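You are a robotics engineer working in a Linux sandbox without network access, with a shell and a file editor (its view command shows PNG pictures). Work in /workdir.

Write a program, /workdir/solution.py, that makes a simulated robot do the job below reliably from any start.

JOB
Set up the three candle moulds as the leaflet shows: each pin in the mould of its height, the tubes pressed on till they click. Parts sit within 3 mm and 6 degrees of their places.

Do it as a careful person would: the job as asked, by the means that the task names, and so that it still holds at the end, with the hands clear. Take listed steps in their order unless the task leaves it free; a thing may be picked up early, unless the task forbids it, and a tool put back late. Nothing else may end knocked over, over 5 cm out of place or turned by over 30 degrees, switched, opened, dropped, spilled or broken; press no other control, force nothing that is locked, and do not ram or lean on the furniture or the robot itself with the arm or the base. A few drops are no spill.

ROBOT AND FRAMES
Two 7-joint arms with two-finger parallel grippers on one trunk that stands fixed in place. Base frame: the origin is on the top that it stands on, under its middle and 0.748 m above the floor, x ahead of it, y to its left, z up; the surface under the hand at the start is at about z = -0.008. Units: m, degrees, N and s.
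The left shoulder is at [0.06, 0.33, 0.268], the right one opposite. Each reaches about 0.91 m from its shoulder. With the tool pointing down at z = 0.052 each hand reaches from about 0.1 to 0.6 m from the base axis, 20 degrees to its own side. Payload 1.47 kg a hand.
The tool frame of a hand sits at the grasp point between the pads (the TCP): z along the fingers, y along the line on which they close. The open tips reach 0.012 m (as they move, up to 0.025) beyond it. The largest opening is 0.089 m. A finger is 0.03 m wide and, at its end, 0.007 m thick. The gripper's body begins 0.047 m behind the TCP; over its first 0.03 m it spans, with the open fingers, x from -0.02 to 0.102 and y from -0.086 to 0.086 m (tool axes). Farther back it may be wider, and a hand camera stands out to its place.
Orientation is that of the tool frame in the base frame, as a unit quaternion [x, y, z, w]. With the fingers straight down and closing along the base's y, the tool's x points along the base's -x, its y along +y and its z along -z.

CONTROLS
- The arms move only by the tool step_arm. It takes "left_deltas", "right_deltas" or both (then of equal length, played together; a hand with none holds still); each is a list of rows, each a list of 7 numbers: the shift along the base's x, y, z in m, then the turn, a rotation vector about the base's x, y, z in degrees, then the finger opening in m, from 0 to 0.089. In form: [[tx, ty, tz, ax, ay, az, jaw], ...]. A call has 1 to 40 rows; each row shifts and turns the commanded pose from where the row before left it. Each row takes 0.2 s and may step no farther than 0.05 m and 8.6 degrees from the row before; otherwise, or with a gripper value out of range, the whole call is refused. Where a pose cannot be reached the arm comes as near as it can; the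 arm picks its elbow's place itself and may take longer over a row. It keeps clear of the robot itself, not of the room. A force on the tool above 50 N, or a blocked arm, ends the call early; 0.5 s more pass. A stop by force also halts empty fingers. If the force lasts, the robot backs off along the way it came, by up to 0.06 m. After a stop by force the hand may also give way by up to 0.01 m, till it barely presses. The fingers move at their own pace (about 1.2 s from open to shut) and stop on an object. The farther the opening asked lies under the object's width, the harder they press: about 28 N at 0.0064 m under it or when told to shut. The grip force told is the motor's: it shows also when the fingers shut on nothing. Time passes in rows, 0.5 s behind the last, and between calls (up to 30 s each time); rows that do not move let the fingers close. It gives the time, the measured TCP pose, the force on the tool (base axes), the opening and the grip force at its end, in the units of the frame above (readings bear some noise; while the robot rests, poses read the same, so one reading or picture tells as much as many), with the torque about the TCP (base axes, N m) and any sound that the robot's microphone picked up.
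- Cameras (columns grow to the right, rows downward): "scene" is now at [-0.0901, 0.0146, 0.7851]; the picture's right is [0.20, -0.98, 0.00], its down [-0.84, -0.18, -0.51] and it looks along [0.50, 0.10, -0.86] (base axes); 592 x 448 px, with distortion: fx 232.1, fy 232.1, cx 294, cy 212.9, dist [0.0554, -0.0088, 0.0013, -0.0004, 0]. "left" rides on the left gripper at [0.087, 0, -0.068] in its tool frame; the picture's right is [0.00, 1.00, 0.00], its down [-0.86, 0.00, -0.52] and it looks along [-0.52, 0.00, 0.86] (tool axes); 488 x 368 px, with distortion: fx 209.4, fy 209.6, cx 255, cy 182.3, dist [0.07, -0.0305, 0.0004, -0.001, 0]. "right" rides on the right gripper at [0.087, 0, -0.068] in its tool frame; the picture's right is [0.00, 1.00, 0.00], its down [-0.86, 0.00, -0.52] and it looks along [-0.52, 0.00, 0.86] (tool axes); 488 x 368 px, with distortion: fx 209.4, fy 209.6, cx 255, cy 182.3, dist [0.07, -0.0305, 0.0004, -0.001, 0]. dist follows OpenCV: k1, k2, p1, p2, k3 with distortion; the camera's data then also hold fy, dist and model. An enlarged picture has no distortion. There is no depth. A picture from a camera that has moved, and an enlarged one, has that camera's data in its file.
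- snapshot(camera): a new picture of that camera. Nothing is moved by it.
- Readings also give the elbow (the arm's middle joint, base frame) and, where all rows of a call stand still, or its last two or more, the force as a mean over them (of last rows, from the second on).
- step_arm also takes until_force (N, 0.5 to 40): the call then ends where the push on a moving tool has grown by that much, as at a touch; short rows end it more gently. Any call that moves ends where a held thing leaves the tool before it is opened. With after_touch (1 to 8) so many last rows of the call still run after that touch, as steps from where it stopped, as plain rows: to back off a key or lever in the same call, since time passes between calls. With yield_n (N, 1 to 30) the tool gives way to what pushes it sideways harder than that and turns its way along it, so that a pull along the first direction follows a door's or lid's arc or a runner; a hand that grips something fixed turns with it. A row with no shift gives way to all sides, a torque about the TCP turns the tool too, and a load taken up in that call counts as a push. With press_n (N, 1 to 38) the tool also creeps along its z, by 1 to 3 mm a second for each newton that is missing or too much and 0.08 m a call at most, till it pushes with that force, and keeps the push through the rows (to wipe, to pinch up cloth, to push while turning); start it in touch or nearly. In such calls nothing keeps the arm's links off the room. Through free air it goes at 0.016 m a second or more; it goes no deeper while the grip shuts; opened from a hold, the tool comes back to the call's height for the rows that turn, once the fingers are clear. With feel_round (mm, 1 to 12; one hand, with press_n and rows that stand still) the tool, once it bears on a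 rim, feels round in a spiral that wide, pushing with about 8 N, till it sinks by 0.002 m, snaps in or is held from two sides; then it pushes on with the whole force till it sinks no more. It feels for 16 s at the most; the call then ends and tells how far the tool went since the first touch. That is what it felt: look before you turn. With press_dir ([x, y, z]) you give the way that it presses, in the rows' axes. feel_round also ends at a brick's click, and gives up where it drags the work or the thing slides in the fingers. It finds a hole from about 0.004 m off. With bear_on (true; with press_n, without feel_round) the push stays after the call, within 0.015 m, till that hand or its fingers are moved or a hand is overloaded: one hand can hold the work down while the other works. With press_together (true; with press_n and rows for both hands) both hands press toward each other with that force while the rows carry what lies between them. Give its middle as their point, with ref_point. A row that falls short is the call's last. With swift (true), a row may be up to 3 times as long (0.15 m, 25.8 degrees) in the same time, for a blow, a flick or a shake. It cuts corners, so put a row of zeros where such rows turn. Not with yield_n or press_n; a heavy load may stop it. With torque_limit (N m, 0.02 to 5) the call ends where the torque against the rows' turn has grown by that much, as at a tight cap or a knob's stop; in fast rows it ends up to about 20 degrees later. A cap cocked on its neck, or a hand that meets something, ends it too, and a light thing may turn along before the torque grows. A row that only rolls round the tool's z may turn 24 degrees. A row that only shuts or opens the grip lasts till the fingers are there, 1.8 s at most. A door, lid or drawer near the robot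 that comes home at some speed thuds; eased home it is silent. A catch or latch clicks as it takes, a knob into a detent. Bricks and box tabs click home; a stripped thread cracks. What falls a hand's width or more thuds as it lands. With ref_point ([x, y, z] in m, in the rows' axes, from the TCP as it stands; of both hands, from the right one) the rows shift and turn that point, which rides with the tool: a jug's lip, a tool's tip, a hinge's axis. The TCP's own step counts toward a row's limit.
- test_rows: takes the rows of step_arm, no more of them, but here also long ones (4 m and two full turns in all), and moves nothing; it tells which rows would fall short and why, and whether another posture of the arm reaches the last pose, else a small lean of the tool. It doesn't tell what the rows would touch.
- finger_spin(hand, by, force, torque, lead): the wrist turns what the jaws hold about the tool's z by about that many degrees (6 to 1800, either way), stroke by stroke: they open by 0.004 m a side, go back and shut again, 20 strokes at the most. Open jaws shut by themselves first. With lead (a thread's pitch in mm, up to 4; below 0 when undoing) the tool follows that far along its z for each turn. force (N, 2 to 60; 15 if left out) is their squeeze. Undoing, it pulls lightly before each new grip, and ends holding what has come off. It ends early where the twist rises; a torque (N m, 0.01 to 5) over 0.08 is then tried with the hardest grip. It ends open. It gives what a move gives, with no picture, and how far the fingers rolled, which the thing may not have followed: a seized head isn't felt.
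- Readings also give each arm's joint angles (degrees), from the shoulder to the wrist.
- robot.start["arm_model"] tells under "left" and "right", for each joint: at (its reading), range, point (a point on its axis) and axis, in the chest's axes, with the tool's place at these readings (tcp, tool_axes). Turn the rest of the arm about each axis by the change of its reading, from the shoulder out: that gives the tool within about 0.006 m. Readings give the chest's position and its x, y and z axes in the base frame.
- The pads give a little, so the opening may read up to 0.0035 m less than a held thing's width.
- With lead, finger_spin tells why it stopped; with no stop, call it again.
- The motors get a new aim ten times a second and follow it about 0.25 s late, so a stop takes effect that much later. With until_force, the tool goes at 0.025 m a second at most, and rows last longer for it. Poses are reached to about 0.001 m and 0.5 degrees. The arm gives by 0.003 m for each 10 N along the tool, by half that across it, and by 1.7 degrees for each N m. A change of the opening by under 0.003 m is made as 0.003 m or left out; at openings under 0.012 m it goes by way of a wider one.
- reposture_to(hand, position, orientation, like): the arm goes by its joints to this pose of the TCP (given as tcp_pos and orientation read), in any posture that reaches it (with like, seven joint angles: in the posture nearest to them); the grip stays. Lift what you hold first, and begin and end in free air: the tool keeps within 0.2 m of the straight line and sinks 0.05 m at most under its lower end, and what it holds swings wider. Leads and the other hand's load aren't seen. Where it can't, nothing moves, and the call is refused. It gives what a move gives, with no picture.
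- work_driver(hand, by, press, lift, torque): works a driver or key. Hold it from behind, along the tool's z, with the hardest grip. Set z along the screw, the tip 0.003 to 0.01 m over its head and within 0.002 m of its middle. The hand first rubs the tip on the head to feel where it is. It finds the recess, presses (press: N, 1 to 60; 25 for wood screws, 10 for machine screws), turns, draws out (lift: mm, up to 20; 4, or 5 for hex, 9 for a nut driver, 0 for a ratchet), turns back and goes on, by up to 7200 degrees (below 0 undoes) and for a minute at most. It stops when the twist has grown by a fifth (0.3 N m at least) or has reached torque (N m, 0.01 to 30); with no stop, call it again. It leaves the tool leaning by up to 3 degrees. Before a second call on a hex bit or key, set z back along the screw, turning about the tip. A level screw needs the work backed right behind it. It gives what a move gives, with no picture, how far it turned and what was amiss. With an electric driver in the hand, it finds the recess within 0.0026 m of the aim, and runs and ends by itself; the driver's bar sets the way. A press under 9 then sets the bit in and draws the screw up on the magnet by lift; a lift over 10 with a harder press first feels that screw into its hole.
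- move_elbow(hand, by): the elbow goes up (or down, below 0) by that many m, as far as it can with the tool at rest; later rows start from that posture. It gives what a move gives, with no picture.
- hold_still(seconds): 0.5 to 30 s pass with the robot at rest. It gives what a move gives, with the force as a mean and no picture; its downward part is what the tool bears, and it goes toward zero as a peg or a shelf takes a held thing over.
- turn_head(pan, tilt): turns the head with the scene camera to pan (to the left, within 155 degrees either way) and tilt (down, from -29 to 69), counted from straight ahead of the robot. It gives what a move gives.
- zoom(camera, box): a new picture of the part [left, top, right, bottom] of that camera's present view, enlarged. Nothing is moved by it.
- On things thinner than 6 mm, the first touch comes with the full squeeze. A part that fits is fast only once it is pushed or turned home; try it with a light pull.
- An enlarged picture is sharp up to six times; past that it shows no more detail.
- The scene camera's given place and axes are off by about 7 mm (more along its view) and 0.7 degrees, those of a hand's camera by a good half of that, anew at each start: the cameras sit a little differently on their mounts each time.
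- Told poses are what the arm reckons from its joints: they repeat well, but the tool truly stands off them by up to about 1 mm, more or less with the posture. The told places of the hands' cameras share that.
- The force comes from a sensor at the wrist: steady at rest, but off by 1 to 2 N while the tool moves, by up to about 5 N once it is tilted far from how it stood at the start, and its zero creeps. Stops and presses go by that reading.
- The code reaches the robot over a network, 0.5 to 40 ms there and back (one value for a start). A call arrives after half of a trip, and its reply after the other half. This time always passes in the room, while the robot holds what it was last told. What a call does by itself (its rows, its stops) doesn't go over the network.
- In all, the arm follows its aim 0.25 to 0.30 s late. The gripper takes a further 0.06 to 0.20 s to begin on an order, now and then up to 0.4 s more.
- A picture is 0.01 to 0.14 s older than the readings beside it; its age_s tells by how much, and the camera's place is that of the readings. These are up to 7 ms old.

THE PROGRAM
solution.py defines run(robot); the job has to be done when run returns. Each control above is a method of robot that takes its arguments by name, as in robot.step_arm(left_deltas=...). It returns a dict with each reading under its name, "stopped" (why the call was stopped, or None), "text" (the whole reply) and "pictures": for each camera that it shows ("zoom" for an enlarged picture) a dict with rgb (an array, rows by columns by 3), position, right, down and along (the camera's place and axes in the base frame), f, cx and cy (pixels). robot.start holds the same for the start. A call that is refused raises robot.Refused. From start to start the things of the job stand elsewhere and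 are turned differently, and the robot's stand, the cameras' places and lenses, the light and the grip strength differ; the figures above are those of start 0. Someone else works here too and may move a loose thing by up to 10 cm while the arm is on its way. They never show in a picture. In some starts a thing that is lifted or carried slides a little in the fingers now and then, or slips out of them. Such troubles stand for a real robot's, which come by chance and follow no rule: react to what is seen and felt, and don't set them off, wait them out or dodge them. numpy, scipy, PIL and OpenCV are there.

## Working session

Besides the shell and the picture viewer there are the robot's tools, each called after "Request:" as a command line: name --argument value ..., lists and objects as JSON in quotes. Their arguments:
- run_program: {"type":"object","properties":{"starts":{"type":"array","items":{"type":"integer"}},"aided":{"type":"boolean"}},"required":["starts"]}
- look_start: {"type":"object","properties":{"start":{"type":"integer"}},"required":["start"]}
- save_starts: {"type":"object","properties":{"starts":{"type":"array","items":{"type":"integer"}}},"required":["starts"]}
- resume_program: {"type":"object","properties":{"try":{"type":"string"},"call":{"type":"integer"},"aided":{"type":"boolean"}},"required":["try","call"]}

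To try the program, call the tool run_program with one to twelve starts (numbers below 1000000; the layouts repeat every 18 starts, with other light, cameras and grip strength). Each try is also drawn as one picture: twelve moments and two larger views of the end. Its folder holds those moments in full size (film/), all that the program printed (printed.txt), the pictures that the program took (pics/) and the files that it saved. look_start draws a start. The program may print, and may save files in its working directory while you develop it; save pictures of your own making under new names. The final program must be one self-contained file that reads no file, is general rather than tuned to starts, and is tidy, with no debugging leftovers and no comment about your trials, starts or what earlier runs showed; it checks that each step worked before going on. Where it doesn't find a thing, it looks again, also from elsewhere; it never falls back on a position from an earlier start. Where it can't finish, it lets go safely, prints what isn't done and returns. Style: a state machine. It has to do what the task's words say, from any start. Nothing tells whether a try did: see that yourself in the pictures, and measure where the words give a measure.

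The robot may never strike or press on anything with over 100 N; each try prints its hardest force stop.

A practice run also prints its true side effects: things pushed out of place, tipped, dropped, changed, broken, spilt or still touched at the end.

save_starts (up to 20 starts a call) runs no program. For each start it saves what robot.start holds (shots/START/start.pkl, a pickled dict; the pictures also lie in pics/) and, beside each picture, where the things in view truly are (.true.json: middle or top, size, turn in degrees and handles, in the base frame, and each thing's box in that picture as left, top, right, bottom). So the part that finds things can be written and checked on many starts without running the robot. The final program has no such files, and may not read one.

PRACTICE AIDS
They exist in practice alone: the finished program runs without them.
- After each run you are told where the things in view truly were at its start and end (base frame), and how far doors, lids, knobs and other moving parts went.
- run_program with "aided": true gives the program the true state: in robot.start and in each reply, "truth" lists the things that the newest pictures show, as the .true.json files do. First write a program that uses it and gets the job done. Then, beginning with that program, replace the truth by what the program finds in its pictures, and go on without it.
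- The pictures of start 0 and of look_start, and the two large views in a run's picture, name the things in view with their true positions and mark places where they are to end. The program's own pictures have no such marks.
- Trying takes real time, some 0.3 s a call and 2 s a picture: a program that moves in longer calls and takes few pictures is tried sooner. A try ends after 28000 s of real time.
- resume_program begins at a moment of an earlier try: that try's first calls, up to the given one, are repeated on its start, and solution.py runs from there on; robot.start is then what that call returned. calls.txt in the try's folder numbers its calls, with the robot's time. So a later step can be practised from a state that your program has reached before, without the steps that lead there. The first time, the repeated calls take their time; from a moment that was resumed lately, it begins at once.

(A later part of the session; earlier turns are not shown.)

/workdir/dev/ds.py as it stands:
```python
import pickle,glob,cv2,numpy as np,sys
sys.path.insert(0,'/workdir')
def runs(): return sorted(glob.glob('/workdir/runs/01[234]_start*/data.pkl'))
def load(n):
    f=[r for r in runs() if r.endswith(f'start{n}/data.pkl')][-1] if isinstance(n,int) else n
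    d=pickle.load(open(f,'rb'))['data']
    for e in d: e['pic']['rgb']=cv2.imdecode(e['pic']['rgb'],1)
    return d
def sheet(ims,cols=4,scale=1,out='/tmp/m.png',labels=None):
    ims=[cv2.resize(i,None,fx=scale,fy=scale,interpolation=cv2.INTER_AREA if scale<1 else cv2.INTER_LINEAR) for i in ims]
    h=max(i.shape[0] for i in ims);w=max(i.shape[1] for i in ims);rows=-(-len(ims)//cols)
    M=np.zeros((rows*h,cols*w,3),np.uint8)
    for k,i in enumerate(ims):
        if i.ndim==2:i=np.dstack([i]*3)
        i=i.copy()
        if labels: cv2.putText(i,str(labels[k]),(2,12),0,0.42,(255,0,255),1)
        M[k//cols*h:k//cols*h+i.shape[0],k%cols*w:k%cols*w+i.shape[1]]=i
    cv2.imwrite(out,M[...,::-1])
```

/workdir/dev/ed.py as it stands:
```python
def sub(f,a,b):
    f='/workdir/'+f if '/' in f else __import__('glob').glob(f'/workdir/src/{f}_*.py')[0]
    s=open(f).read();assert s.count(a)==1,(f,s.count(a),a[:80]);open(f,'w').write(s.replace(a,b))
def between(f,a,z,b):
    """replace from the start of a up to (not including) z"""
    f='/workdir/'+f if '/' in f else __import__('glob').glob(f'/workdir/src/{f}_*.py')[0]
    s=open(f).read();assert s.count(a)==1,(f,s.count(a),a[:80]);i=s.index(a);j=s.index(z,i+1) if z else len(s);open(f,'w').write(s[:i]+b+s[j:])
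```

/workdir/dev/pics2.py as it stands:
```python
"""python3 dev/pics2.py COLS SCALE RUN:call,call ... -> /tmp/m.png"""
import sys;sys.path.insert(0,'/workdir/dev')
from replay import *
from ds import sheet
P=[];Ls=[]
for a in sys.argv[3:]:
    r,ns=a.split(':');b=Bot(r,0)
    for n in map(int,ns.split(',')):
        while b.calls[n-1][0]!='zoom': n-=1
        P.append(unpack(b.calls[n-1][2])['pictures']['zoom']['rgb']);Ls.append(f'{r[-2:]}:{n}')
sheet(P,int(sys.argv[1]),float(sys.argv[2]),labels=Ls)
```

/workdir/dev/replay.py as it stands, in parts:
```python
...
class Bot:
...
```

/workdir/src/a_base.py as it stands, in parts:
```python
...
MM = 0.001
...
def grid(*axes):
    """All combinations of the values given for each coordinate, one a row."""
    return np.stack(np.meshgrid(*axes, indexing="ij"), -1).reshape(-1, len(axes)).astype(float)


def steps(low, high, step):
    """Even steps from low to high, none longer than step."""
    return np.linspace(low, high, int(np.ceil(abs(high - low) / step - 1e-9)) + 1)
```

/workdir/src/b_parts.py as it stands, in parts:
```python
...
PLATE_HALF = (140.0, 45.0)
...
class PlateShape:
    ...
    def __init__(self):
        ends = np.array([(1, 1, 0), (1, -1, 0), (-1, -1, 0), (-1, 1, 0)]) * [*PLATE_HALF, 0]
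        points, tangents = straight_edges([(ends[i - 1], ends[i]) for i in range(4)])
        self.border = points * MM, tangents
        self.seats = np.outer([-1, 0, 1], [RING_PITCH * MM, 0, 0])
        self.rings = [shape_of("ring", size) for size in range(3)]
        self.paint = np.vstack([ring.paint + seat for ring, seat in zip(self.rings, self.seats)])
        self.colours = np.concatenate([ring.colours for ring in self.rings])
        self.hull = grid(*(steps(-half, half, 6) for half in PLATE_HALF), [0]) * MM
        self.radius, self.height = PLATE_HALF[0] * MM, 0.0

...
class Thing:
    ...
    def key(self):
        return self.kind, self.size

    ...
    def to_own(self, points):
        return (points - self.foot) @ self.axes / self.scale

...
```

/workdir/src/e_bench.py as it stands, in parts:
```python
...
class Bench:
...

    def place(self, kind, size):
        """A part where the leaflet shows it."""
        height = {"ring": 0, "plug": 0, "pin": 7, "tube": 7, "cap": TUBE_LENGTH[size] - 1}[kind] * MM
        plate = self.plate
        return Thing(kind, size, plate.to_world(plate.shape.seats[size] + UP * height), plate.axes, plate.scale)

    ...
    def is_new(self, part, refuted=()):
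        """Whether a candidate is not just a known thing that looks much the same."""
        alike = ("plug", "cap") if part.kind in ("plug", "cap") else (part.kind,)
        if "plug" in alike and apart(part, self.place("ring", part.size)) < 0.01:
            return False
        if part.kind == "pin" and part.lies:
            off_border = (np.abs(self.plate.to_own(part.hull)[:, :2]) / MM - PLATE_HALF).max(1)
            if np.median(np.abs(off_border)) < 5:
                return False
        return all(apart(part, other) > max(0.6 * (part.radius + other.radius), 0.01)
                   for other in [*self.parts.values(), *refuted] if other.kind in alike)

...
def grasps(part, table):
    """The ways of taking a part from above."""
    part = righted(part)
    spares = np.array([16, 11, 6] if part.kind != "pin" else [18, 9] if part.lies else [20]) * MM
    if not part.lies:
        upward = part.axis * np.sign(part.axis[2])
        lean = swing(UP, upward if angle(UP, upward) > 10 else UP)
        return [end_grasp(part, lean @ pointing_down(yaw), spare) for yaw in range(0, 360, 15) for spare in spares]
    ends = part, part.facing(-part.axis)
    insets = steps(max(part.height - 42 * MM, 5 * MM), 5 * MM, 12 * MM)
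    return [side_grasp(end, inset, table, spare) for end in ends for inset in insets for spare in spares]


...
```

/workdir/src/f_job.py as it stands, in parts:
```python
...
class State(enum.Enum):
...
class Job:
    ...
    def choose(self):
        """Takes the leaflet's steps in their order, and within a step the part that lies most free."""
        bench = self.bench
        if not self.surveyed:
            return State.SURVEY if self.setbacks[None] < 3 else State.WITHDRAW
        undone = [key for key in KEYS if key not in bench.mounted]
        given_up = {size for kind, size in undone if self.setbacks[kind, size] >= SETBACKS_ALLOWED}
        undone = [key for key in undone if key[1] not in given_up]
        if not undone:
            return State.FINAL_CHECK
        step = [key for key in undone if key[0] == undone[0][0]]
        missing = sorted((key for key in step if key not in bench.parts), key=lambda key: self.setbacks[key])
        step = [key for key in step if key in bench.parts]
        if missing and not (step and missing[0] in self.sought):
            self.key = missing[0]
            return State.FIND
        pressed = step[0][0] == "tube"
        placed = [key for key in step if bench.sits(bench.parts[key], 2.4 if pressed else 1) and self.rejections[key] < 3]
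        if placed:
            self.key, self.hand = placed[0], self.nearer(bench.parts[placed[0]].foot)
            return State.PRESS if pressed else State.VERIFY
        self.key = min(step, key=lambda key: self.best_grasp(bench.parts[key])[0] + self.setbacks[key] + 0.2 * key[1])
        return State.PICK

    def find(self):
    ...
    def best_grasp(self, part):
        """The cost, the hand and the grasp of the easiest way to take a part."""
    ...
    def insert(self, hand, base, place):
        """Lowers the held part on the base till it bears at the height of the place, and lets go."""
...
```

Request:
run_program --starts '[99,103,104,105,106,119]' --aided true

```text
start 99: the program ran to its end; ended at 1712 s after 893 calls; force stops 0; side effects: none; picture: runs/037_start99/film.png
truly, at the start (base frame, m): mould plate middle [0.272, 0.046, 0.003], turned -9.0 degrees; small mould plug middle [0.388, 0.369, 0.009], turned -103.0 degrees; short wick pin middle [0.27, 0.325, 0.032], turned -103.0 degrees; small centring cap middle [0.274, -0.283, 0.006], turned -91.0 degrees; medium mould plug middle [0.37, 0.294, 0.009], turned -103.0 degrees; medium centring cap middle [0.276, -0.199, 0.006], turned -91.0 degrees; large mould plug middle [0.405, 0.444, 0.009], turned -103.0 degrees; large centring cap middle [0.278, -0.114, 0.006], turned -91.0 degrees; small mould tube middle [0.466, -0.298, 0.012], turned 58.0 degrees; medium mould tube middle [0.367, -0.116, 0.031], turned -91.0 degrees; large mould tube middle [0.358, -0.221, 0.022], turned 0.0 degrees; yellow t-shirt middle [0.578, -0.3, 0.029], its own corners (two of the hem, then the upper outer ends) [[0.48, -0.329, -0.002], [0.572, -0.335, -0.004], [0.644, -0.374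, -0.001], [0.546, -0.204, -0.004]], the middle of its top edge [0.673, -0.263, 0.006], 23% lying open; leaflet middle [0.608, 0.206, 0.128], turned -95.0 degrees; tube tray middle [0.321, -0.2, 0.001], turned -91.0 degrees
truly, at the end (base frame, m): mould plate middle [0.272, 0.046, 0.003], turned -9.0 degrees; small mould plug middle [0.182, 0.06, 0.016], turned 179.0 degrees; short wick pin middle [0.224, 0.059, 0.007], turned 35.0 degrees; small centring cap middle [0.281, -0.279, 0.006], turned -92.0 degrees; medium mould plug middle [0.273, 0.046, 0.015], turned -91.0 degrees; medium wick pin middle [0.273, 0.046, 0.052], turned 26.0 degrees; medium centring cap middle [0.273, 0.047, 0.075], turned -8.0 degrees; large mould plug middle [0.362, 0.033, 0.015], turned -93.0 degrees; long wick pin middle [0.363, 0.033, 0.059], turned 28.0 degrees; large centring cap middle [0.362, 0.033, 0.09], turned 172.0 degrees; small mould tube middle [0.466, -0.298, 0.012], turned 58.0 degrees; medium mould tube middle [0.273, 0.046, 0.044], turned 146.0 degrees; large mould tube middle [0.362, 0.033, 0.052], turned 65.0 degrees; plug tray middle [0.344, 0.379, 0.005], turned -103.0 degrees; creased cotton square middle [0.476, 0.868, 0.135], its own corners [[0.303, 1.022, 0.137], [0.29, 0.756, 0.135], [0.634, 0.728, 0.138], [0.646, 0.995, 0.136]], 100% lying open; iron middle [0.123, 0.879, 0.21], turned -92.0 degrees
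[69] Setback in MOUNT: the small plug slipped out of the left hand.
[97] Setback in MOUNT: the medium plug slipped out of the left hand.
[231] Setback in MOUNT: the small pin slipped out of the left hand.
[258] Setback in MOUNT: the medium pin slipped out of the left hand.
[282] Setback in MOUNT: the large pin slipped out of the left hand.
[382] Setback in PICK: the fingers did not get round the small pin.
[392] Setback in PICK: the fingers did not get round the small pin.
[406] Setback in PICK: the fingers did not get round the small pin.
[417] Setback in PICK: the fingers did not get round the small pin.
[428] Setback in PICK: the fingers did not get round the small pin.
[438] Setback in PICK: the fingers did not get round the small pin.
[448] Setback in PICK: the fingers did not get round the small pin.
[461] Setback in MOUNT: the medium tube slipped out of the right hand.
[502] Setback in MOUNT: the large tube slipped out of the left hand.
[634] Setback in MOUNT: the medium cap slipped out of the right hand.
[661] Setback in MOUNT: the large cap slipped out of the right hand.
[694] Setback in PICK: the fingers did not get round the medium cap.
[705] Setback in PICK: the fingers did not get round the large cap.
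[716] Setback in PICK: the fingers did not get round the medium cap.
[741] Setback in PICK: the fingers did not get round the large cap.
[755] Setback in PICK: the fingers did not get round the medium cap.
[768] Setback in PICK: the fingers did not get round the large cap.
[874] Not done: small pin, small tube, small cap.

start 103: the program ran to its end; ended at 1091 s after 594 calls; force stops 0; side effects: none; picture: runs/037_start103/film.png
truly, at the start (base frame, m): mould plate middle [0.285, 0.103, 0.002], turned -153.0 degrees; small mould plug middle [0.411, 0.404, 0.009], turned -83.0 degrees; small centring cap middle [0.32, -0.279, 0.005], turned -90.0 degrees; medium mould plug middle [0.42, 0.325, 0.009], turned -83.0 degrees; medium wick pin middle [0.295, 0.463, 0.04], turned -83.0 degrees; medium centring cap middle [0.32, -0.195, 0.005], turned -90.0 degrees; large mould plug middle [0.402, 0.484, 0.009], turned -83.0 degrees; long wick pin middle [0.302, 0.39, 0.047], turned -83.0 degrees; large centring cap middle [0.321, -0.11, 0.005], turned -90.0 degrees; small mould tube middle [0.388, -0.352, 0.011], turned 93.0 degrees; medium mould tube middle [0.411, -0.111, 0.032], turned -90.0 degrees; large mould tube middle [0.416, -0.235, 0.022], turned -14.0 degrees; leaflet middle [0.625, 0.153, 0.126], turned -90.0 degrees; yellow t-shirt middle [0.613, -0.287, 0.028], its own corners (two of the hem, then the upper outer ends) [[0.517, -0.318, -0.003], [0.609, -0.322, -0.005], [0.681, -0.359, -0.002], [0.58, -0.192, -0.005]], the middle of its top edge [0.708, -0.247, 0.004], 23% lying open; tube tray middle [0.365, -0.195, 0.0], turned -90.0 degrees
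truly, at the end (base frame, m): mould plate middle [0.285, 0.103, 0.002], turned -153.0 degrees; small mould plug middle [0.37, 0.145, 0.015], turned -90.0 degrees; small centring cap middle [0.37, 0.145, 0.062], turned 27.0 degrees; medium mould plug middle [0.286, 0.102, 0.015], turned -2.0 degrees; medium centring cap middle [0.286, 0.102, 0.077], turned 27.0 degrees; large mould plug middle [0.201, 0.06, 0.015], turned 29.0 degrees; long wick pin middle [0.201, 0.06, 0.061], turned -100.0 degrees; large centring cap middle [0.201, 0.059, 0.093], turned -153.0 degrees; small mould tube middle [0.37, 0.145, 0.037], turned -92.0 degrees; medium mould tube middle [0.286, 0.102, 0.045], turned 75.0 degrees; large mould tube middle [0.201, 0.06, 0.053], turned -139.0 degrees; plug tray middle [0.364, 0.398, 0.004], turned -83.0 degrees; creased cotton square middle [0.483, 0.878, 0.134], its own corners [[0.305, 1.028, 0.136], [0.299, 0.762, 0.134], [0.644, 0.743, 0.137], [0.65, 1.009, 0.135]], 100% lying open; ironing board middle [0.479, 0.879, -0.308], turned 0.0 degrees
[225] Setback in MOUNT: the medium tube slipped out of the right hand.
[452] Setback in MOUNT: the small cap slipped out of the right hand.
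[474] Setback in MOUNT: the medium cap slipped out of the right hand.
[587] All three moulds are set up.

start 104: the program ran to its end; ended at 2096 s after 1018 calls; force stops 0; side effects: none; picture: runs/037_start104/film.png
truly, at the start (base frame, m): mould plate middle [0.238, 0.073, 0.0], turned -6.0 degrees; small mould plug middle [0.32, 0.391, 0.006], turned -96.0 degrees; small centring cap middle [0.24, -0.253, 0.003], turned -90.0 degrees; medium mould plug middle [0.312, 0.315, 0.006], turned -96.0 degrees; medium centring cap middle [0.24, -0.175, 0.003], turned -90.0 degrees; large mould plug middle [0.328, 0.467, 0.006], turned -96.0 degrees; large centring cap middle [0.24, -0.097, 0.003], turned -90.0 degrees; small mould tube middle [0.348, -0.324, 0.008], turned -108.0 degrees; medium mould tube middle [0.334, -0.097, 0.028], turned -90.0 degrees; large mould tube middle [0.296, -0.243, 0.018], turned 158.0 degrees; leaflet middle [0.543, 0.105, 0.124], turned -91.0 degrees; yellow t-shirt middle [0.541, -0.263, 0.026], its own corners (two of the hem, then the upper outer ends) [[0.445, -0.297, -0.005], [0.537, -0.299, -0.007], [0.61, -0.334, -0.004], [0.505, -0.169, -0.007]], the middle of its top edge [0.635, -0.222, 0.002], 23% lying open; tube tray middle [0.287, -0.175, -0.003], turned -90.0 degrees
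truly, at the end (base frame, m): mould plate middle [0.238, 0.073, 0.0], turned -6.0 degrees; small mould plug middle [0.149, 0.082, 0.012], turned -160.0 degrees; small centring cap middle [0.149, 0.081, 0.056], turned 174.0 degrees; medium mould plug middle [0.238, 0.073, 0.012], turned -90.0 degrees; medium centring cap middle [0.238, 0.073, 0.071], turned -6.0 degrees; large mould plug middle [0.328, 0.065, 0.012], turned -46.0 degrees; long wick pin middle [0.328, 0.065, 0.055], turned -108.0 degrees; large centring cap middle [0.328, 0.064, 0.086], turned -6.0 degrees; small mould tube middle [0.149, 0.082, 0.033], turned -42.0 degrees; medium mould tube middle [0.238, 0.073, 0.04], turned -64.0 degrees; large mould tube middle [0.328, 0.065, 0.048], turned -76.0 degrees; plug tray middle [0.276, 0.395, 0.001], turned -96.0 degrees; creased cotton square middle [0.387, 0.899, 0.132], its own corners [[0.207, 1.045, 0.133], [0.206, 0.779, 0.132], [0.551, 0.767, 0.135], [0.551, 1.033, 0.133]], 100% lying open; ironing board middle [0.384, 0.9, -0.31], turned 1.0 degrees
[152] Setback in MOUNT: the medium pin slipped out of the left hand.
[246] Setback in MOUNT: the small pin slipped out of the left hand.
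[354] Setback in PICK: the medium pin is not where it was.
[454] Setback in MOUNT: the medium tube slipped out of the right hand.
[495] Setback in MOUNT: the large tube slipped out of the left hand.
[550] Setback in MOUNT: the small tube slipped out of the left hand.
[712] Setback in MOUNT: the small cap slipped out of the right hand.
[743] Setback in MOUNT: the medium cap slipped out of the right hand.
[766] Setback in MOUNT: the large cap slipped out of the right hand.
[853] Setback in FIND: the small cap is not to be seen.
[1001] All three moulds are set up.

start 105: the program ran to its end; ended at 1060 s after 600 calls; force stops 0; side effects: none; picture: runs/037_start105/film.png
truly, at the start (base frame, m): mould plate middle [0.34, 0.112, 0.006], turned -16.0 degrees; small mould plug middle [0.423, 0.361, 0.013], turned -102.0 degrees; short wick pin middle [0.304, 0.316, 0.035], turned -102.0 degrees; small centring cap middle [0.259, -0.279, 0.009], turned -96.0 degrees; medium mould plug middle [0.406, 0.284, 0.013], turned -102.0 degrees; medium centring cap middle [0.267, -0.199, 0.009], turned -96.0 degrees; large mould plug middle [0.44, 0.437, 0.013], turned -102.0 degrees; large centring cap middle [0.276, -0.12, 0.009], turned -96.0 degrees; small mould tube middle [0.387, -0.268, 0.019], turned -5.0 degrees; medium mould tube middle [0.372, -0.13, 0.035], turned -96.0 degrees; large mould tube middle [0.363, -0.209, 0.042], turned -96.0 degrees; leaflet middle [0.609, 0.058, 0.131], turned -95.0 degrees; yellow t-shirt middle [0.558, -0.327, 0.032], its own corners (two of the hem, then the upper outer ends) [[0.458, -0.347, 0.001], [0.549, -0.361, -0.001], [0.617, -0.407, 0.002], [0.535, -0.228, -0.001]], the middle of its top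 edge [0.656, -0.298, 0.009], 23% lying open; tube tray middle [0.315, -0.204, 0.003], turned -96.0 degrees
truly, at the end (base frame, m): mould plate middle [0.34, 0.112, 0.006], turned -16.0 degrees; small mould plug middle [0.251, 0.137, 0.019], turned -151.0 degrees; short wick pin middle [0.251, 0.137, 0.048], turned -102.0 degrees; small centring cap middle [0.251, 0.137, 0.064], turned 164.0 degrees; medium mould plug middle [0.34, 0.112, 0.019], turned -105.0 degrees; medium centring cap middle [0.34, 0.113, 0.079], turned 164.0 degrees; large mould plug middle [0.429, 0.086, 0.019], turned -45.0 degrees; long wick pin middle [0.428, 0.086, 0.063], turned -86.0 degrees; large centring cap middle [0.428, 0.087, 0.095], turned -16.0 degrees; small mould tube middle [0.251, 0.137, 0.04], turned -154.0 degrees; medium mould tube middle [0.34, 0.112, 0.048], turned -53.0 degrees; large mould tube middle [0.429, 0.086, 0.055], turned -66.0 degrees; iron middle [0.212, 0.889, 0.219], turned -97.0 degrees; plug tray middle [0.379, 0.371, 0.008], turned -102.0 degrees; creased cotton square middle [0.563, 0.846, 0.138], its own corners [[0.404, 1.014, 0.14], [0.367, 0.751, 0.138], [0.707, 0.692, 0.141], [0.743, 0.956, 0.139]], 100% lying open; yellow t-shirt middle [0.558, -0.327, 0.032], its own corners (two of the hem, then the upper outer ends) [[0.458, -0.347, 0.001], [0.549, -0.361, -0.001], [0.617, -0.407, 0.002], [0.535, -0.228, -0.001]], the middle of its top edge [0.656, -0.298, 0.009], 23% lying open
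truly, parts that move: iron heat dial turns from 0 (shut) to 270 (open) degrees: 0 at the start, 0 to 0 on the way, 0 at the end
[227] Setback in MOUNT: the medium tube slipped out of the right hand.
[394] Setback in MOUNT: the small cap slipped out of the right hand.
[422] Setback in MOUNT: the medium cap slipped out of the right hand.
[477] Setback in PICK: the medium cap does not lie still.
[593] All three moulds are set up.

start 106: the program ran to its end; ended at 1115 s after 619 calls; force stops 0; side effects: none; picture: runs/037_start106/film.png
truly, at the start (base frame, m): mould plate middle [0.373, 0.104, 0.004], turned 153.0 degrees; small mould plug middle [0.439, 0.343, 0.01], turned -99.0 degrees; short wick pin middle [0.332, 0.295, 0.03], turned -99.0 degrees; small centring cap middle [0.292, -0.34, 0.007], turned -97.0 degrees; medium mould plug middle [0.427, 0.271, 0.01], turned -99.0 degrees; medium wick pin middle [0.353, 0.421, 0.037], turned -99.0 degrees; medium centring cap middle [0.301, -0.26, 0.007], turned -97.0 degrees; large mould plug middle [0.45, 0.414, 0.01], turned -99.0 degrees; long wick pin middle [0.343, 0.356, 0.044], turned -99.0 degrees; large centring cap middle [0.311, -0.179, 0.007], turned -97.0 degrees; small mould tube middle [0.468, -0.335, 0.012], turned -27.0 degrees; medium mould tube middle [0.4, -0.19, 0.03], turned -97.0 degrees; large mould tube middle [0.39, -0.271, 0.037], turned -97.0 degrees; yellow t-shirt middle [0.582, -0.385, 0.03], its own corners (two of the hem, then the upper outer ends) [[0.482, -0.405, -0.001], [0.573, -0.42, -0.002], [0.641, -0.465, 0.0], [0.559, -0.287, -0.003]], the middle of its top edge [0.68, -0.357, 0.007], 23% lying open; leaflet middle [0.642, 0.114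, 0.129], turned -99.0 degrees; tube tray middle [0.346, -0.265, 0.002], turned -97.0 degrees
truly, at the end (base frame, m): mould plate middle [0.373, 0.104, 0.004], turned 153.0 degrees; small mould plug middle [0.45, 0.066, 0.015], turned -105.0 degrees; short wick pin middle [0.45, 0.066, 0.042], turned -130.0 degrees; small centring cap middle [0.45, 0.066, 0.057], turned 154.0 degrees; medium mould plug middle [0.373, 0.105, 0.015], turned -106.0 degrees; medium centring cap middle [0.373, 0.105, 0.071], turned -25.0 degrees; large mould plug middle [0.297, 0.143, 0.015], turned 180.0 degrees; long wick pin middle [0.297, 0.143, 0.056], turned -93.0 degrees; large centring cap middle [0.297, 0.143, 0.085], turned -28.0 degrees; small mould tube middle [0.45, 0.066, 0.035], turned -122.0 degrees; medium mould tube middle [0.373, 0.105, 0.042], turned -111.0 degrees; large mould tube middle [0.297, 0.143, 0.049], turned -97.0 degrees; iron middle [0.238, 0.831, 0.216], turned -97.0 degrees; creased cotton square middle [0.588, 0.787, 0.137], its own corners [[0.429, 0.956, 0.138], [0.392, 0.693, 0.136], [0.732, 0.634, 0.139], [0.769, 0.897, 0.137]], 100% lying open; plug tray middle [0.397, 0.349, 0.005], turned -99.0 degrees; yellow t-shirt middle [0.582, -0.385, 0.03], its own corners (two of the hem, then the upper outer ends) [[0.482, -0.405, -0.001], [0.573, -0.42, -0.002], [0.641, -0.465, 0.0], [0.559, -0.287, -0.003]], the middle of its top edge [0.68, -0.357, 0.007], 23% lying open
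[98] Setback in MOUNT: the medium plug slipped out of the left hand.
[216] Setback in MOUNT: the medium pin slipped out of the left hand.
[384] Setback in MOUNT: the small tube slipped out of the left hand.
[456] Setback in MOUNT: the small cap slipped out of the right hand.
[504] Setback in MOUNT: the large cap slipped out of the right hand.
[525] Setback in PICK: the fingers did not get round the small cap.
[568] Setback in PICK: the fingers did not get round the small cap.
[608] All three moulds are set up.

start 119: the program ran to its end; ended at 1113 s after 578 calls; force stops 0; side effects: none; picture: runs/037_start119/film.png
truly, at the start (base frame, m): mould plate middle [0.254, 0.184, 0.006], turned -19.0 degrees; small mould plug middle [0.375, 0.44, 0.013], turned -97.0 degrees; short wick pin middle [0.261, 0.382, 0.036], turned -97.0 degrees; small centring cap middle [0.28, -0.238, 0.009], turned -91.0 degrees; medium mould plug middle [0.366, 0.36, 0.013], turned -97.0 degrees; medium wick pin middle [0.277, 0.524, 0.044], turned -97.0 degrees; medium centring cap middle [0.282, -0.162, 0.009], turned -91.0 degrees; large mould plug middle [0.385, 0.519, 0.013], turned -97.0 degrees; long wick pin middle [0.266, 0.452, 0.051], turned -97.0 degrees; large centring cap middle [0.284, -0.086, 0.009], turned -91.0 degrees; small mould tube middle [0.446, -0.32, 0.015], turned -67.0 degrees; medium mould tube middle [0.388, -0.088, 0.035], turned -91.0 degrees; large mould tube middle [0.386, -0.165, 0.043], turned -91.0 degrees; leaflet middle [0.594, 0.194, 0.131], turned -86.0 degrees; tube tray middle [0.334, -0.163, 0.004], turned -91.0 degrees; yellow t-shirt middle [0.58, -0.26, 0.032], its own corners (two of the hem, then the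 upper outer ends) [[0.483, -0.29, 0.001], [0.575, -0.295, -0.001], [0.647, -0.334, 0.002], [0.548, -0.164, -0.001]], the middle of its top edge [0.676, -0.222, 0.009], 23% lying open
truly, at the end (base frame, m): mould plate middle [0.254, 0.184, 0.006], turned -19.0 degrees; small mould plug middle [0.164, 0.215, 0.019], turned 150.0 degrees; small centring cap middle [0.165, 0.215, 0.066], turned -19.0 degrees; medium mould plug middle [0.254, 0.185, 0.019], turned -124.0 degrees; medium centring cap middle [0.255, 0.186, 0.081], turned 161.0 degrees; large mould plug middle [0.343, 0.153, 0.019], turned -140.0 degrees; long wick pin middle [0.308, 0.174, 0.01], turned -61.0 degrees; large centring cap middle [0.284, -0.086, 0.009], turned -91.0 degrees; small mould tube middle [0.164, 0.215, 0.041], turned -150.0 degrees; medium mould tube middle [0.254, 0.185, 0.049], turned -62.0 degrees; large mould tube middle [0.386, -0.165, 0.043], turned -91.0 degrees; plug tray middle [0.329, 0.445, 0.008], turned -97.0 degrees; creased cotton square middle [0.473, 0.907, 0.138], its own corners [[0.298, 1.06, 0.14], [0.287, 0.794, 0.138], [0.631, 0.769, 0.141], [0.642, 1.035, 0.139]], 100% lying open
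[114] Setback in MOUNT: the medium plug slipped out of the left hand.
[235] Setback in MOUNT: the medium pin slipped out of the left hand.
[263] Setback in MOUNT: the large pin slipped out of the left hand.
[328] Setback in PICK: the fingers did not get round the large pin.
[344] Setback in PICK: the fingers did not get round the large pin.
[355] Setback in PICK: the fingers did not get round the large pin.
[368] Setback in PICK: the fingers did not get round the large pin.
[379] Setback in PICK: the fingers did not get round the large pin.
[390] Setback in PICK: the fingers did not get round the large pin.
[402] Setback in PICK: the fingers did not get round the large pin.
[571] Not done: large pin, large tube, large cap.
```

```bash
cd /workdir && dev/L 037_start99 372 408 150 | grep -v "sight \(medium\|large\)"; dev/L 037_start119 322 330 150;  dev/L 037_start119 340 345 150; grep -n "zoom" runs/037_start99/log.txt | awk -F'#' '{n=$2+0; if((n>372&&n<392)||(n>686&&n<720))printf n" "}'; echo; grep -n "zoom" runs/037_start119/log.txt | awk -F'#' '{n=$2+0; if(n>316&&n<345)printf n" "}'; echo;  grep -n "zoom" runs/037_start106/log.txt | awk -F'#' '{n=$2+0; if(n>516&&n<525)printf n" "}'
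```

```text
 #372 782.4 r repo [363. 32.7 157. ] yaw 115 [48 5 3 123 0 52 -64] F [0.2 -0.2 -0.4] w 49.9/0 
 pin large pin [360.5 34.5 60. ] tilt 3.6 sc 0.49 err [-0.5 -0.5 1. ] ttilt 3
 study large pin [360.5 34.5 60. ] tilt 3.6 sc 0.49 err [-0.5 -0.5 1. ] ttilt 3
== PICK ('pin' 0) t 782.4 cpu 193
 grasp cost 4.62 spare 9
 #374 786.3 r repo [209.7 81.4 138.8] yaw 43 [59 1 11 132 0 47 27] F [-0.2 0.0 -0.4] w 49.9/0 
 #375 787.4 r step [209.7 81.4 138.8] yaw 43 F [0.0 -0.3 -0.4] w 60.1/0 
 sight small pin [224.3 59.7 9.1] tilt 89.0 sc 0.44 err [0.3 0.7 2.1] ttilt 90 moved [-0.8 1.1 -0. ]
 grasp cost 4.90 spare 9
 #377 790.4 r repo [207.8 82.3 73.1] yaw 126 [69 9 1 135 0 37 -55] F [-0.2 -0.6 -0.1] w 60.1/0 
 sight small pin [224.9 57.8 9. ] tilt 89.1 sc 0.61 err [0.9 -1.2 2. ] ttilt 90 moved [0.6 -1.9 -0. ]
 sight small pin [224.3 58.4 7.3] tilt 89.2 sc 0.54 err [0.3 -0.6 0.3] ttilt 90 moved [-0.5 0.7 -1.7]
 grasp cost 6.30 spare 9
 #379 793.1 r step [208. 82.3 73.3] yaw 126 F [-0.1 -0.4 -0.3] w 12.7/0 
 #380 796.8 r step? [209. 81.4 36.1] yaw 125 F [0.2 0.0 0.2] w 12.7/0 TOUCH 
 #381 797.6 r step [208.9 81.3 36.1] yaw 125 F [1.7 -0.8 2.1] w 12.5/0 
 #382 798.6 r step [207.5 80.6 85.8] yaw 125 F [-0.1 0.0 -0.5] w 12.7/0 
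PRINT Setback in PICK: the fingers did not get round the small pin.
== LET_GO ('pin' 0) t 798.6 cpu 195
 #383 800.1 r step [208.1 80.4 198.6] yaw 125 F [-0.1 -0.2 -0.7] w 12.7/0 
== PICK ('pin' 0) t 800.1 cpu 195
 grasp cost 8.63 spare 9
 #384 802.8 r repo [213.7 73.6 136.9] yaw 45 [63 0 6 133 0 47 24] F [0.0 -0.3 -0.3] w 12.7/0 
 #385 804.4 r step [213.6 73.6 136.7] yaw 45 F [-0.1 -0.4 -0.3] w 60.1/0 
 sight small pin [224.5 58.7 7.3] tilt 89.5 sc 0.43 err [0.5 -0.3 0.3] ttilt 90 moved [0.2 0.3 -0. ]
 grasp cost 8.63 spare 9
 #387 807.4 r repo [213.6 73.7 70.9] yaw 126 [66 8 3 136 0 36 -56] F [0.0 -0.1 -0.4] w 60.1/0 
 sight small pin [225.4 56.7 7.2] tilt 89.5 sc 0.72 err [1.4 -2.3 0.2] ttilt 90 moved [0.8 -2. -0. ]
 sight small pin [224.3 58.1 6. ] tilt 88.7 sc 0.57 err [0.3 -0.9 -1. ] ttilt 90 moved [-1. 1.4 -1.2]
 grasp cost 9.17 spare 9
 #389 810.0 r step [213.6 73.6 71. ] yaw 125 F [-0.1 -0.2 -0.3] w 13.3/0 
 #390 813.4 r step? [214.2 73.9 39.1] yaw 125 F [0.4 -0.1 -0.6] w 13.3/0 TOUCH 
 #391 814.1 r step [214.2 73.9 39.3] yaw 125 F [0.4 -0.2 -0.6] w 13.3/0 
 #392 815.1 r step [212.4 72.3 84.6] yaw 125 F [-0.1 -0.5 -0.6] w 13.3/0 
PRINT Setback in PICK: the fingers did not get round the small pin.
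== LET_GO ('pin' 0) t 815.1 cpu 197
 #393 816.7 r step [212.9 72.4 199.2] yaw 125 F [-0.1 -0.2 -0.3] w 13.3/0 
== PICK ('pin' 0) t 816.7 cpu 197
 grasp cost 11.84 spare 9
 #394 819.6 r repo [208.4 80.7 135.5] yaw 45 [61 1 9 132 0 47 25] F [0.1 -0.1 -0.7] w 13.3/0 
 #395 821.2 r step [208.4 80.5 135.7] yaw 45 F [0.2 -0.3 -0.4] w 60.1/0 
 sight small pin [222.6 60.1 6.1] tilt 89.0 sc 0.54 err [-1.4 1.1 -0.9] ttilt 90 moved [-1.7 2. 0. ]
 grasp cost 11.36 spare 9
 #397 824.3 r repo [206.2 82.7 70.6] yaw 125 [65 9 5 135 -1 36 -54] F [-0.1 -0.2 -0.3] w 60.1/0 
 sight small pin [226.9 54.4 6. ] tilt 88.9 sc 0.55 err [2.9 -4.6 -1. ] ttilt 90 moved [4.3 -5.8 -0.1]
 study small pin [224.3 57.8 6.2] tilt 89.0 sc 0.53 err [0.3 -1.2 -0.8] ttilt 90
 grasp cost 11.82 spare 9
 #399 831.6 r repo [208.4 80.5 136. ] yaw 45 [67 1 3 132 0 47 25] F [0.3 -0.1 -0.6] w 60.1/0 
 sight small pin [222.8 60.2 6.2] tilt 89.4 sc 0.53 err [-1.2 1.2 -0.8] ttilt 90 moved [-1.6 2.3 0. ]
 grasp cost 11.41 spare 9
 #401 834.6 r repo [207. 82.2 70.6] yaw 125 [68 9 2 135 0 36 -55] F [-0.1 0.0 -0.3] w 60.1/0 
 sight small pin [226.2 55.6 6.1] tilt 89.3 sc 0.57 err [2.2 -3.4 -0.9] ttilt 90 moved [3.4 -4.6 -0. ]
 sight small pin [224.1 58.5 6.4] tilt 89.1 sc 0.57 err [0.1 -0.5 -0.6] ttilt 90 moved [-2.1 2.9 0.3]
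 grasp cost 11.65 spare 9
 #403 837.3 r step [207. 82.3 70.8] yaw 125 F [-0.1 -0.1 -0.2] w 13.3/0 
 #404 840.9 r step? [208.5 82.2 36. ] yaw 125 F [0.8 0.5 0.3] w 12.7/0 TOUCH 
 #405 841.7 r step [208.4 82. 36. ] yaw 125 F [-0.1 1.7 2.4] w 12.7/0 
 #406 842.6 r step [207.6 80.8 84.4] yaw 125 F [0.1 -0.1 -0.4] w 13.3/0 
PRINT Setback in PICK: the fingers did not get round the small pin.
== LET_GO ('pin' 0) t 842.6 cpu 205
 #407 844.2 r step [208.2 80.3 200.1] yaw 125 F [0.0 -0.1 -0.7] w 13.3/0 
== PICK ('pin' 0) t 844.2 cpu 205
 grasp cost 13.24 spare 9
 #408 847.0 r repo [218.8 66.1 135.7] yaw 45 [61 -1 7 134 0 47 23] F [-0.1 -0.2 -0.6] w 13.3/0 
 sight large pin [307.8 174.6 6.5] tilt 88.9 sc 0.45 err [-0.2 0.6 -3.5] ttilt 90 moved [-0. -0.1 -0. ]
 grasp cost 7.60 spare 9
 #323 661.4 l repo [346. 195.7 71.4] yaw 30 [22 -12 3 160 1 32 54] F [1.6 -0.7 -0.3] w 59.9/0 
 sight large pin [305.5 172.6 6.5] tilt 89.8 sc 0.56 err [-2.5 -1.4 -3.5] ttilt 90 moved [-2.3 -2.1 0. ]
 sight large pin [308.1 174.2 7.6] tilt 88.9 sc 0.52 err [0.1 0.2 -2.4] ttilt 90 moved [2.6 1.6 1.1]
 grasp cost 7.14 spare 9
 #325 664.2 l step [345.9 195.8 71.3] yaw 30 F [1.4 -0.6 -0.3] w 13.7/0 
 #326 667.5 l step? [346.7 196.5 40.7] yaw 29 F [1.3 -0.1 0.7] w 13.1/0 TOUCH 
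 #327 668.2 l step [346.7 196.5 40.7] yaw 29 F [0.6 0.1 2.7] w 13.1/0 
 #328 669.2 l step [346. 195.8 86.2] yaw 29 F [1.5 -0.5 -0.9] w 13.1/0 
PRINT Setback in PICK: the fingers did not get round the large pin.
== LET_GO ('pin' 2) t 669.2 cpu 156
 #329 670.7 l step [346. 195.2 200.5] yaw 29 F [1.6 -0.5 -0.4] w 13.1/0 
== PICK ('pin' 2) t 670.7 cpu 156
 grasp cost 7.41 spare 9
 #330 674.8 l repo [347.2 561.9 331.1] yaw -59 [-130 13 101 100 -11 106 -86] F [1.5 -1.1 -0.5] w 13.1/0 
 sight large pin [306.6 173.8 8.8] tilt 90.1 sc 0.76 err [-1.4 -0.2 -1.2] ttilt 90 moved [-0.9 -0.1 -0. ]
 sight large pin [307.4 174.1 9.4] tilt 89.1 sc 0.56 err [-0.6 0.1 -0.6] ttilt 90 moved [0.8 0.4 0.6]
 grasp cost 6.49 spare 9
 #341 696.9 r step [346.7 194.9 72.3] yaw 28 F [0.4 0.4 0.0] w 12.8/0 
 #342 700.4 r step? [345.4 195.5 40.1] yaw 29 F [0.3 -0.2 0.6] w 12.8/0 TOUCH 
 #343 701.2 r step [345.4 195.4 40.1] yaw 29 F [0.1 -0.5 2.0] w 12.8/0 
 #344 702.1 r step [345.5 195. 87.7] yaw 29 F [0.4 0.4 -0.3] w 12.8/0 
PRINT Setback in PICK: the fingers did not get round the large pin.
== LET_GO ('pin' 2) t 702.1 cpu 163
 #345 703.7 r step [345.6 195.6 200.7] yaw 29 F [0.3 0.3 0.0] w 12.8/0 
== PICK ('pin' 2) t 703.7 cpu 164
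 grasp cost 9.12 spare 9
373 376 378 386 388 689 691 699 702 709 713 
318 320 322 324 334 336 338 340 
519 521 
```

```bash
cd /workdir && python3 dev/pics2.py 3 1 037_start99:376,691,702 037_start119:322,324 037_start106:521; dev/L 037_start99 688 708 170 | grep -v "sight small";  dev/L 037_start106 518 526 170
```

```text
 #688 1356.3 l step [270.5 -53.8 129.9] yaw -110 F [0.0 0.2 0.2] w 63.2/0 
 sight medium cap [276.9 -19.5 4.4] tilt 165.2 sc 0.63 err [-0.1 0.5 -0.6] ttilt 167 spinerr -4.4 moved [-0. 1. -0.1]
 sight large cap [332.8 -22.4 6.9] tilt 166.1 sc 0.57 err [-0.2 -0.4 0.9] ttilt 165 spinerr 1.0 moved [-0.4 0.2 -0.2]
 grasp cost 3.57 spare 16
 #690 1359.8 l repo [273.5 -35.3 67.1] yaw -29 [67 14 -4 127 -11 52 41] F [-0.3 0.2 0.3] w 63.2/0 
 sight medium cap [276.4 -20.1 4.4] tilt 165.4 sc 0.70 err [-0.6 -0.1 -0.6] ttilt 167 spinerr 0.5 moved [-0.5 -0.6 -0. ]
 sight medium cap [276.7 -20.2 5. ] tilt 166.6 sc 0.66 err [-0.3 -0.2 0. ] ttilt 167 spinerr -2.6 moved [0.3 -0.1 0.6]
 grasp cost 3.42 spare 16
 #692 1364.3 l step? [275.9 -28. 35.6] yaw -30 F [-0.2 1.0 1.4] w 62.9/0 TOUCH 
 #693 1365.0 l step [275.6 -28.8 38.6] yaw -30 F [-0.4 0.1 0.2] w 63.2/0 
 #694 1366.0 l step [274.4 -38. 82.6] yaw -29 F [-0.3 0.1 -0.1] w 63.2/0 
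PRINT Setback in PICK: the fingers did not get round the medium cap.
== LET_GO ('cap' 1) t 1366.0 cpu 298
 #695 1367.6 l step [274.7 -37.8 200.2] yaw -29 F [-0.2 0.0 0.1] w 63.2/0 
== PICK ('cap' 2) t 1367.6 cpu 299
 grasp cost 3.50 spare 16
 #696 1373.9 l repo [347.5 562. 330.8] yaw -59 [-129 12 100 100 -11 106 -86] F [-0.5 0.6 0.4] w 63.2/0 
 #697 1378.2 r repo [329.6 -53.3 132.3] yaw -10 [47 -14 -4 152 16 32 40] F [0.0 -0.5 -0.9] w 88.4/0 
 #698 1379.4 r step [329.6 -53.3 132.2] yaw -10 F [0.0 -0.5 -0.9] w 68.4/0 
 sight large cap [333.2 -22.7 6.6] tilt 166.1 sc 0.58 err [0.2 -0.7 0.6] ttilt 165 spinerr 3.5 moved [0.3 -0.3 -0.3]
 sight medium cap [276.9 -20.6 5. ] tilt 166.7 sc 0.52 err [-0.1 -0.6 -0. ] ttilt 167 spinerr -26.6 moved [0.3 -0.4 -0.1]
 grasp cost 3.74 spare 16
 #700 1382.8 r repo [332.4 -38. 89.4] yaw -90 [40 -4 6 151 23 24 115] F [-0.2 -0.2 -0.8] w 68.4/0 
 #701 1383.6 r step [331.4 -38.3 68.5] yaw -90 F [-0.1 -0.4 -0.8] w 68.4/0 
 sight large cap [332.3 -22.5 6.5] tilt 165.7 sc 0.68 err [-0.7 -0.5 0.5] ttilt 165 spinerr 1.0 moved [-0.9 0.3 -0.1]
 sight medium cap [275.6 -20.3 5. ] tilt 166.5 sc 0.67 err [-1.4 -0.3 -0. ] ttilt 167 spinerr -0.7 moved [-1.3 0.3 -0. ]
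 sight large cap [332.5 -22.3 6. ] tilt 165.2 sc 0.61 err [-0.5 -0.3 0. ] ttilt 165 spinerr 1.7 moved [0.2 0.2 -0.5]
 grasp cost 3.82 spare 16
 #703 1388.5 r step? [334.1 -27.4 28.9] yaw -90 F [0.7 -0.7 1.0] w 68.9/0 TOUCH 
 #704 1389.2 r step [331.5 -29.1 31.6] yaw -90 F [0.1 -0.3 -0.9] w 68.4/0 
 #705 1390.2 r step [330.4 -42.8 82.4] yaw -90 F [-0.1 -0.3 -0.8] w 68.4/0 
PRINT Setback in PICK: the fingers did not get round the large cap.
== LET_GO ('cap' 2) t 1390.2 cpu 302
 #706 1391.8 r step [330.9 -42.1 199.7] yaw -90 F [0.3 -0.2 -0.9] w 68.4/0 
== PICK ('cap' 1) t 1391.8 cpu 303
 grasp cost 3.59 spare 16
 #707 1396.9 r repo [272.8 -51.2 130.8] yaw 49 [55 -22 -6 159 10 32 -9] F [0.0 -0.4 -0.5] w 68.4/0 
 #708 1398.1 r step [272.6 -50.1 130.9] yaw 49 F [0.3 -0.6 -0.5] w 62.4/0 
 #518 952.8 r step [451.9 -123.2 134. ] yaw 100 F [0.0 0.1 0.1] w 59.9/0 
 sight small cap [451.2 -122.3 2.9] tilt 1.4 sc 0.63 err [0.2 0.7 -0.1] ttilt 0 spinerr 0.4 moved [-0.7 0.4 0. ]
 grasp cost 2.09 spare 16
 #520 956.5 r repo [451.7 -122.3 69. ] yaw -180 [28 10 0 134 0 36 -152] F [-0.4 0.0 0.7] w 59.9/0 
 sight small cap [451. -122.4 2.9] tilt 1.2 sc 0.74 err [-0. 0.6 -0.1] ttilt 0 spinerr 0.5 moved [-0.3 -0.1 -0.1]
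 sight small cap [451.3 -122.4 2.5] tilt 0.3 sc 0.73 err [0.3 0.6 -0.5] ttilt 0 spinerr -0.0 moved [0.3 -0.1 -0.4]
 grasp cost 2.14 spare 16
 #522 958.9 r step [451.7 -122.3 69.2] yaw 180 F [0.0 0.2 0.6] w 54.0/0 
 #523 962.8 r step? [450.6 -122.1 30.4] yaw 180 F [-0.3 -0.2 0.9] w 54.0/0 TOUCH 
 #524 963.5 r step [450.6 -122. 32.5] yaw 180 F [-0.1 -0.2 0.2] w 54.0/0 
 #525 964.5 r step [451. -122.5 84.7] yaw -180 F [-0.2 0.3 0.6] w 54.0/0 
PRINT Setback in PICK: the fingers did not get round the small cap.
== LET_GO ('cap' 0) t 964.5 cpu 190
 #526 966.1 r step [451.1 -122.8 200.3] yaw 180 F [0.1 0.5 0.5] w 54.0/0 
== PICK ('cap' 2) t 966.1 cpu 193
 grasp cost 1.85 spare 16
```

View /tmp/m.png

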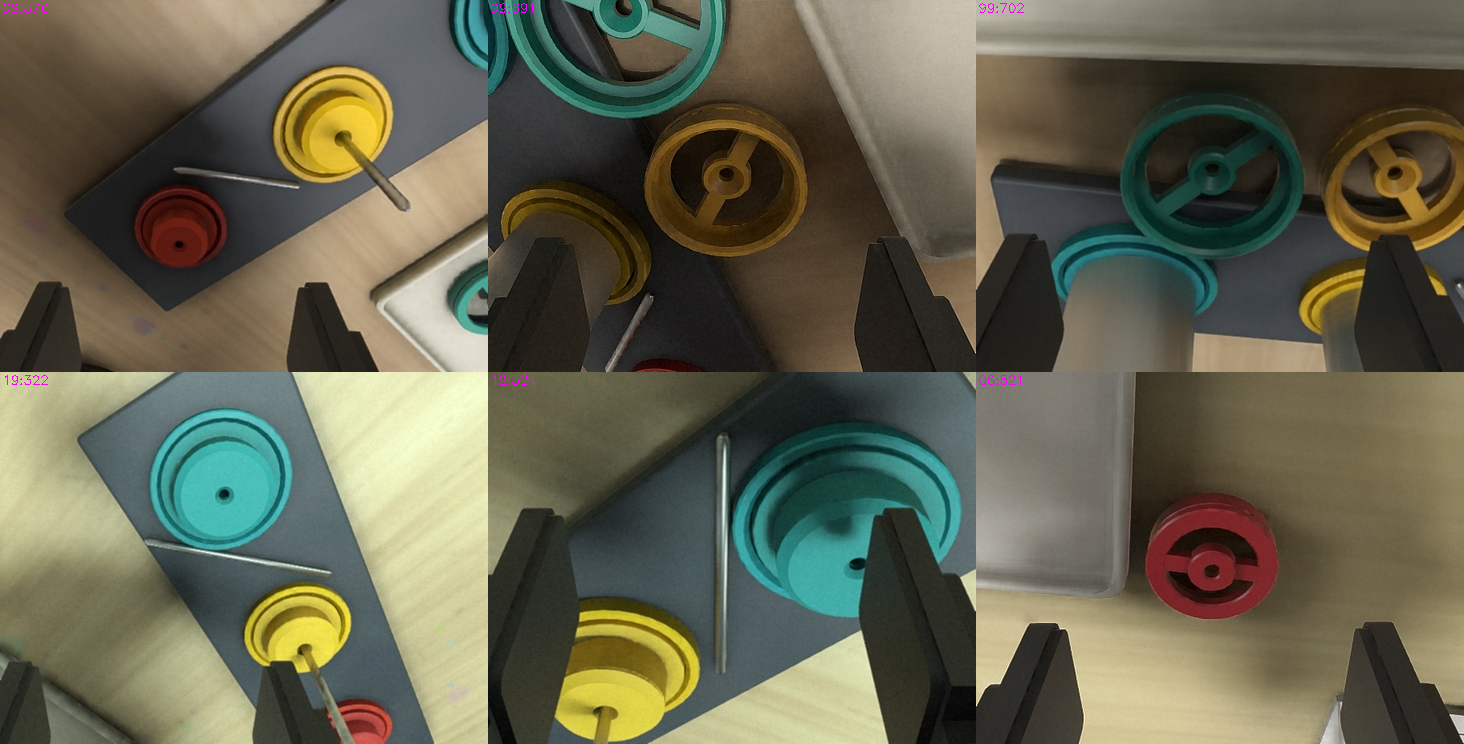

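```bash
cd /workdir && python3 - <<'E'
import sys;sys.path.insert(0,'dev')
from ed import *
sub('b','''        self.hull = grid(*(steps(-half, half, 6) for half in PLATE_HALF), [0]) * MM
''','''        top = grid(*(steps(-half, half, 6) for half in PLATE_HALF), [0]) * MM
        self.hull = np.vstack([top, *(ring.hull + seat for ring, seat in zip(self.rings, self.seats))])
''')
sub('e','''    insets = steps(max(part.height - 42 * MM, 5 * MM), 5 * MM, 12 * MM)''','''    insets = steps(max(part.height - 42 * MM, 5 * MM), (-6 if part.kind == "pin" else 5) * MM, 12 * MM)''')
sub('e','''        if part.kind == "pin" and part.lies:
            off_border = (np.abs(self.plate.to_own(part.hull)[:, :2]) / MM - PLATE_HALF).max(1)
            if np.median(np.abs(off_border)) < 5:
                return False
''','''        if part.kind == "pin" and part.lies and np.median(np.abs(self.off_plate(part))) < 5 * MM:
            return False
''')
sub('e','''    def place(self, kind, size):''','''    def off_plate(self, thing):
        """How far each of the thing's points lies outside the plate's border."""
        return (np.abs(self.plate.to_own(thing.hull)[:, :2]) - np.multiply(PLATE_HALF, MM)).max(1)

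    def place(self, kind, size):''')
sub('f','''        self.key = min(step, key=lambda key: self.best_grasp(bench.parts[key])[0] + self.setbacks[key] + 0.2 * key[1])
        return State.PICK
''','''        self.key = min(step, key=self.rank)
        return State.PICK

    def rank(self, key):
        """What has fallen on the plate is taken first, then what lies most free."""
        part = self.bench.parts[key]
        in_the_way = self.bench.off_plate(part).min() < 0
        return self.best_grasp(part)[0] + self.setbacks[key] + 0.2 * part.size - 8 * in_the_way
''')
sub('f','''"""Takes the leaflet's steps in their order, and within a step the part that lies most free."""''','''"""Takes the leaflet's steps in their order."""''')
E
python3 dev/lint.py; grep -h "PRINT Setback" runs/02[5-7]*/log.txt runs/03[0-6]*/log.txt | sed 's/\(small\|medium\|large\) //; s/\[.*//' | sort | uniq -c | sort -rn; cat > /tmp/q.py <<'E'
import sys;sys.path.insert(0,'dev')
from replay import *
# moves of things that no hand held
for f in sorted(glob.glob('runs/02[4-8]*')+glob.glob('runs/03*')):
    try: b=Bot(f.split('/')[1],0)
    except Exception: continue
    last={};out={}
    for n,(m,k,r) in enumerate([(0,0,b.start)]+b.calls):
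        t=None if isinstance(r,str) else r.get('truth')
        for x in (t or []):
            if 'centre' not in x: continue
            c=np.array(x['centre'])*1000;o=last.setdefault(x['name'],[c,False])
            if c[2]-o[0][2]>22: o[1]=True
            if not o[1] and np.hypot(*(c-o[0])[:2])>15: out[x['name']]=(out.get(x['name'],[n])[0],(c-o[0]).round().tolist())
    print(f[5:],out)
E
python3 /tmp/q.py | grep -v "{}"
```

```text
attrs never read set()
unknown attrs set()
long lines [] total 1872
     19 PRINT Setback in MOUNT: the right arm fell short.
     12 PRINT Setback in SURVEY: the plate is not to be seen.
      7 PRINT Setback in PICK: the left hand does not get to 
      6 PRINT Setback in PICK: the right hand does not get to 
      4 PRINT Setback in WITHDRAW: the left hand has no clear way to 
      4 PRINT Setback in PICK: the tube is not where it was.
      4 PRINT Setback in PICK: the pin slipped out of the left hand.
      4 PRINT Setback in PICK: the pin is not where it was.
      3 PRINT Setback in VERIFY: the left hand does not get to 
      3 PRINT Setback in SURVEY: the right arm fell short.
      3 PRINT Setback in PICK: the tube slipped out of the right hand.
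      2 PRINT Setback in SURVEY: the views of the plate disagree.
      2 PRINT Setback in PICK: this is not the pin.
      2 PRINT Setback in PICK: the plug is not where it was.
      1 PRINT Setback in WITHDRAW: the right hand has no clear way to 
      1 PRINT Setback in VERIFY: the right arm fell short.
      1 PRINT Setback in VERIFY: the left hand has no clear way to 
      1 PRINT Setback in PICK: the left hand does not reach 
      1 PRINT Setback in PICK: the fingers did not get round the tube.
      1 PRINT Setback in PICK: the fingers did not get round the plug.
      1 PRINT Setback in MOUNT: the left hand does not get to 
      1 PRINT Setback in MOUNT: the cap has missed its pin.
      1 PRINT Setback in MOUNT: the cap does not go home.
      1 PRINT Setback in LET_GO: the left arm fell short.
      1 PRINT Setback in HAND_OVER: the right hand did not get hold of the plug.
      1 PRINT Setback in HAND_OVER: a swing of the left arm was refused.
024_start76 {'mould plate': (207, [-4.0, 26.0, 0.0])}
028_start79 {'medium mould plug': (61, [-74.0, 32.0, 0.0])}
028_start81 {'medium centring cap': (510, [28.0, 101.0, 0.0])}
030_start86 {'medium mould plug': (94, [-3.0, 53.0, 0.0])}
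030_start90 {'mould plate': (13, [-80.0, -5.0, 0.0])}
030_start95 {'large mould tube': (240, [15.0, -20.0, -1.0])}
030_start96 {'large mould tube': (255, [-16.0, 5.0, 0.0])}
034_start84 {'medium mould tube': (343, [88.0, -23.0, 0.0]), 'leaflet': (390, [53.0, -192.0, 0.0]), 'yellow t-shirt': (390, [33.0, -34.0, -1.0])}
036_start102 {'mould plate': (13, [55.0, -64.0, 0.0])}
036_start98 {'large mould tube': (349, [-20.0, -1.0, 0.0])}
037_start104 {'medium centring cap': (743, [18.0, 128.0, 8.0])}
037_start106 {'large mould plug': (145, [-153.0, -271.0, 5.0])}
037_start99 {'medium centring cap': (502, [-20.0, -4.0, 0.0])}grep: runs/02[5-7]*/log.txt: No such file or directory
```

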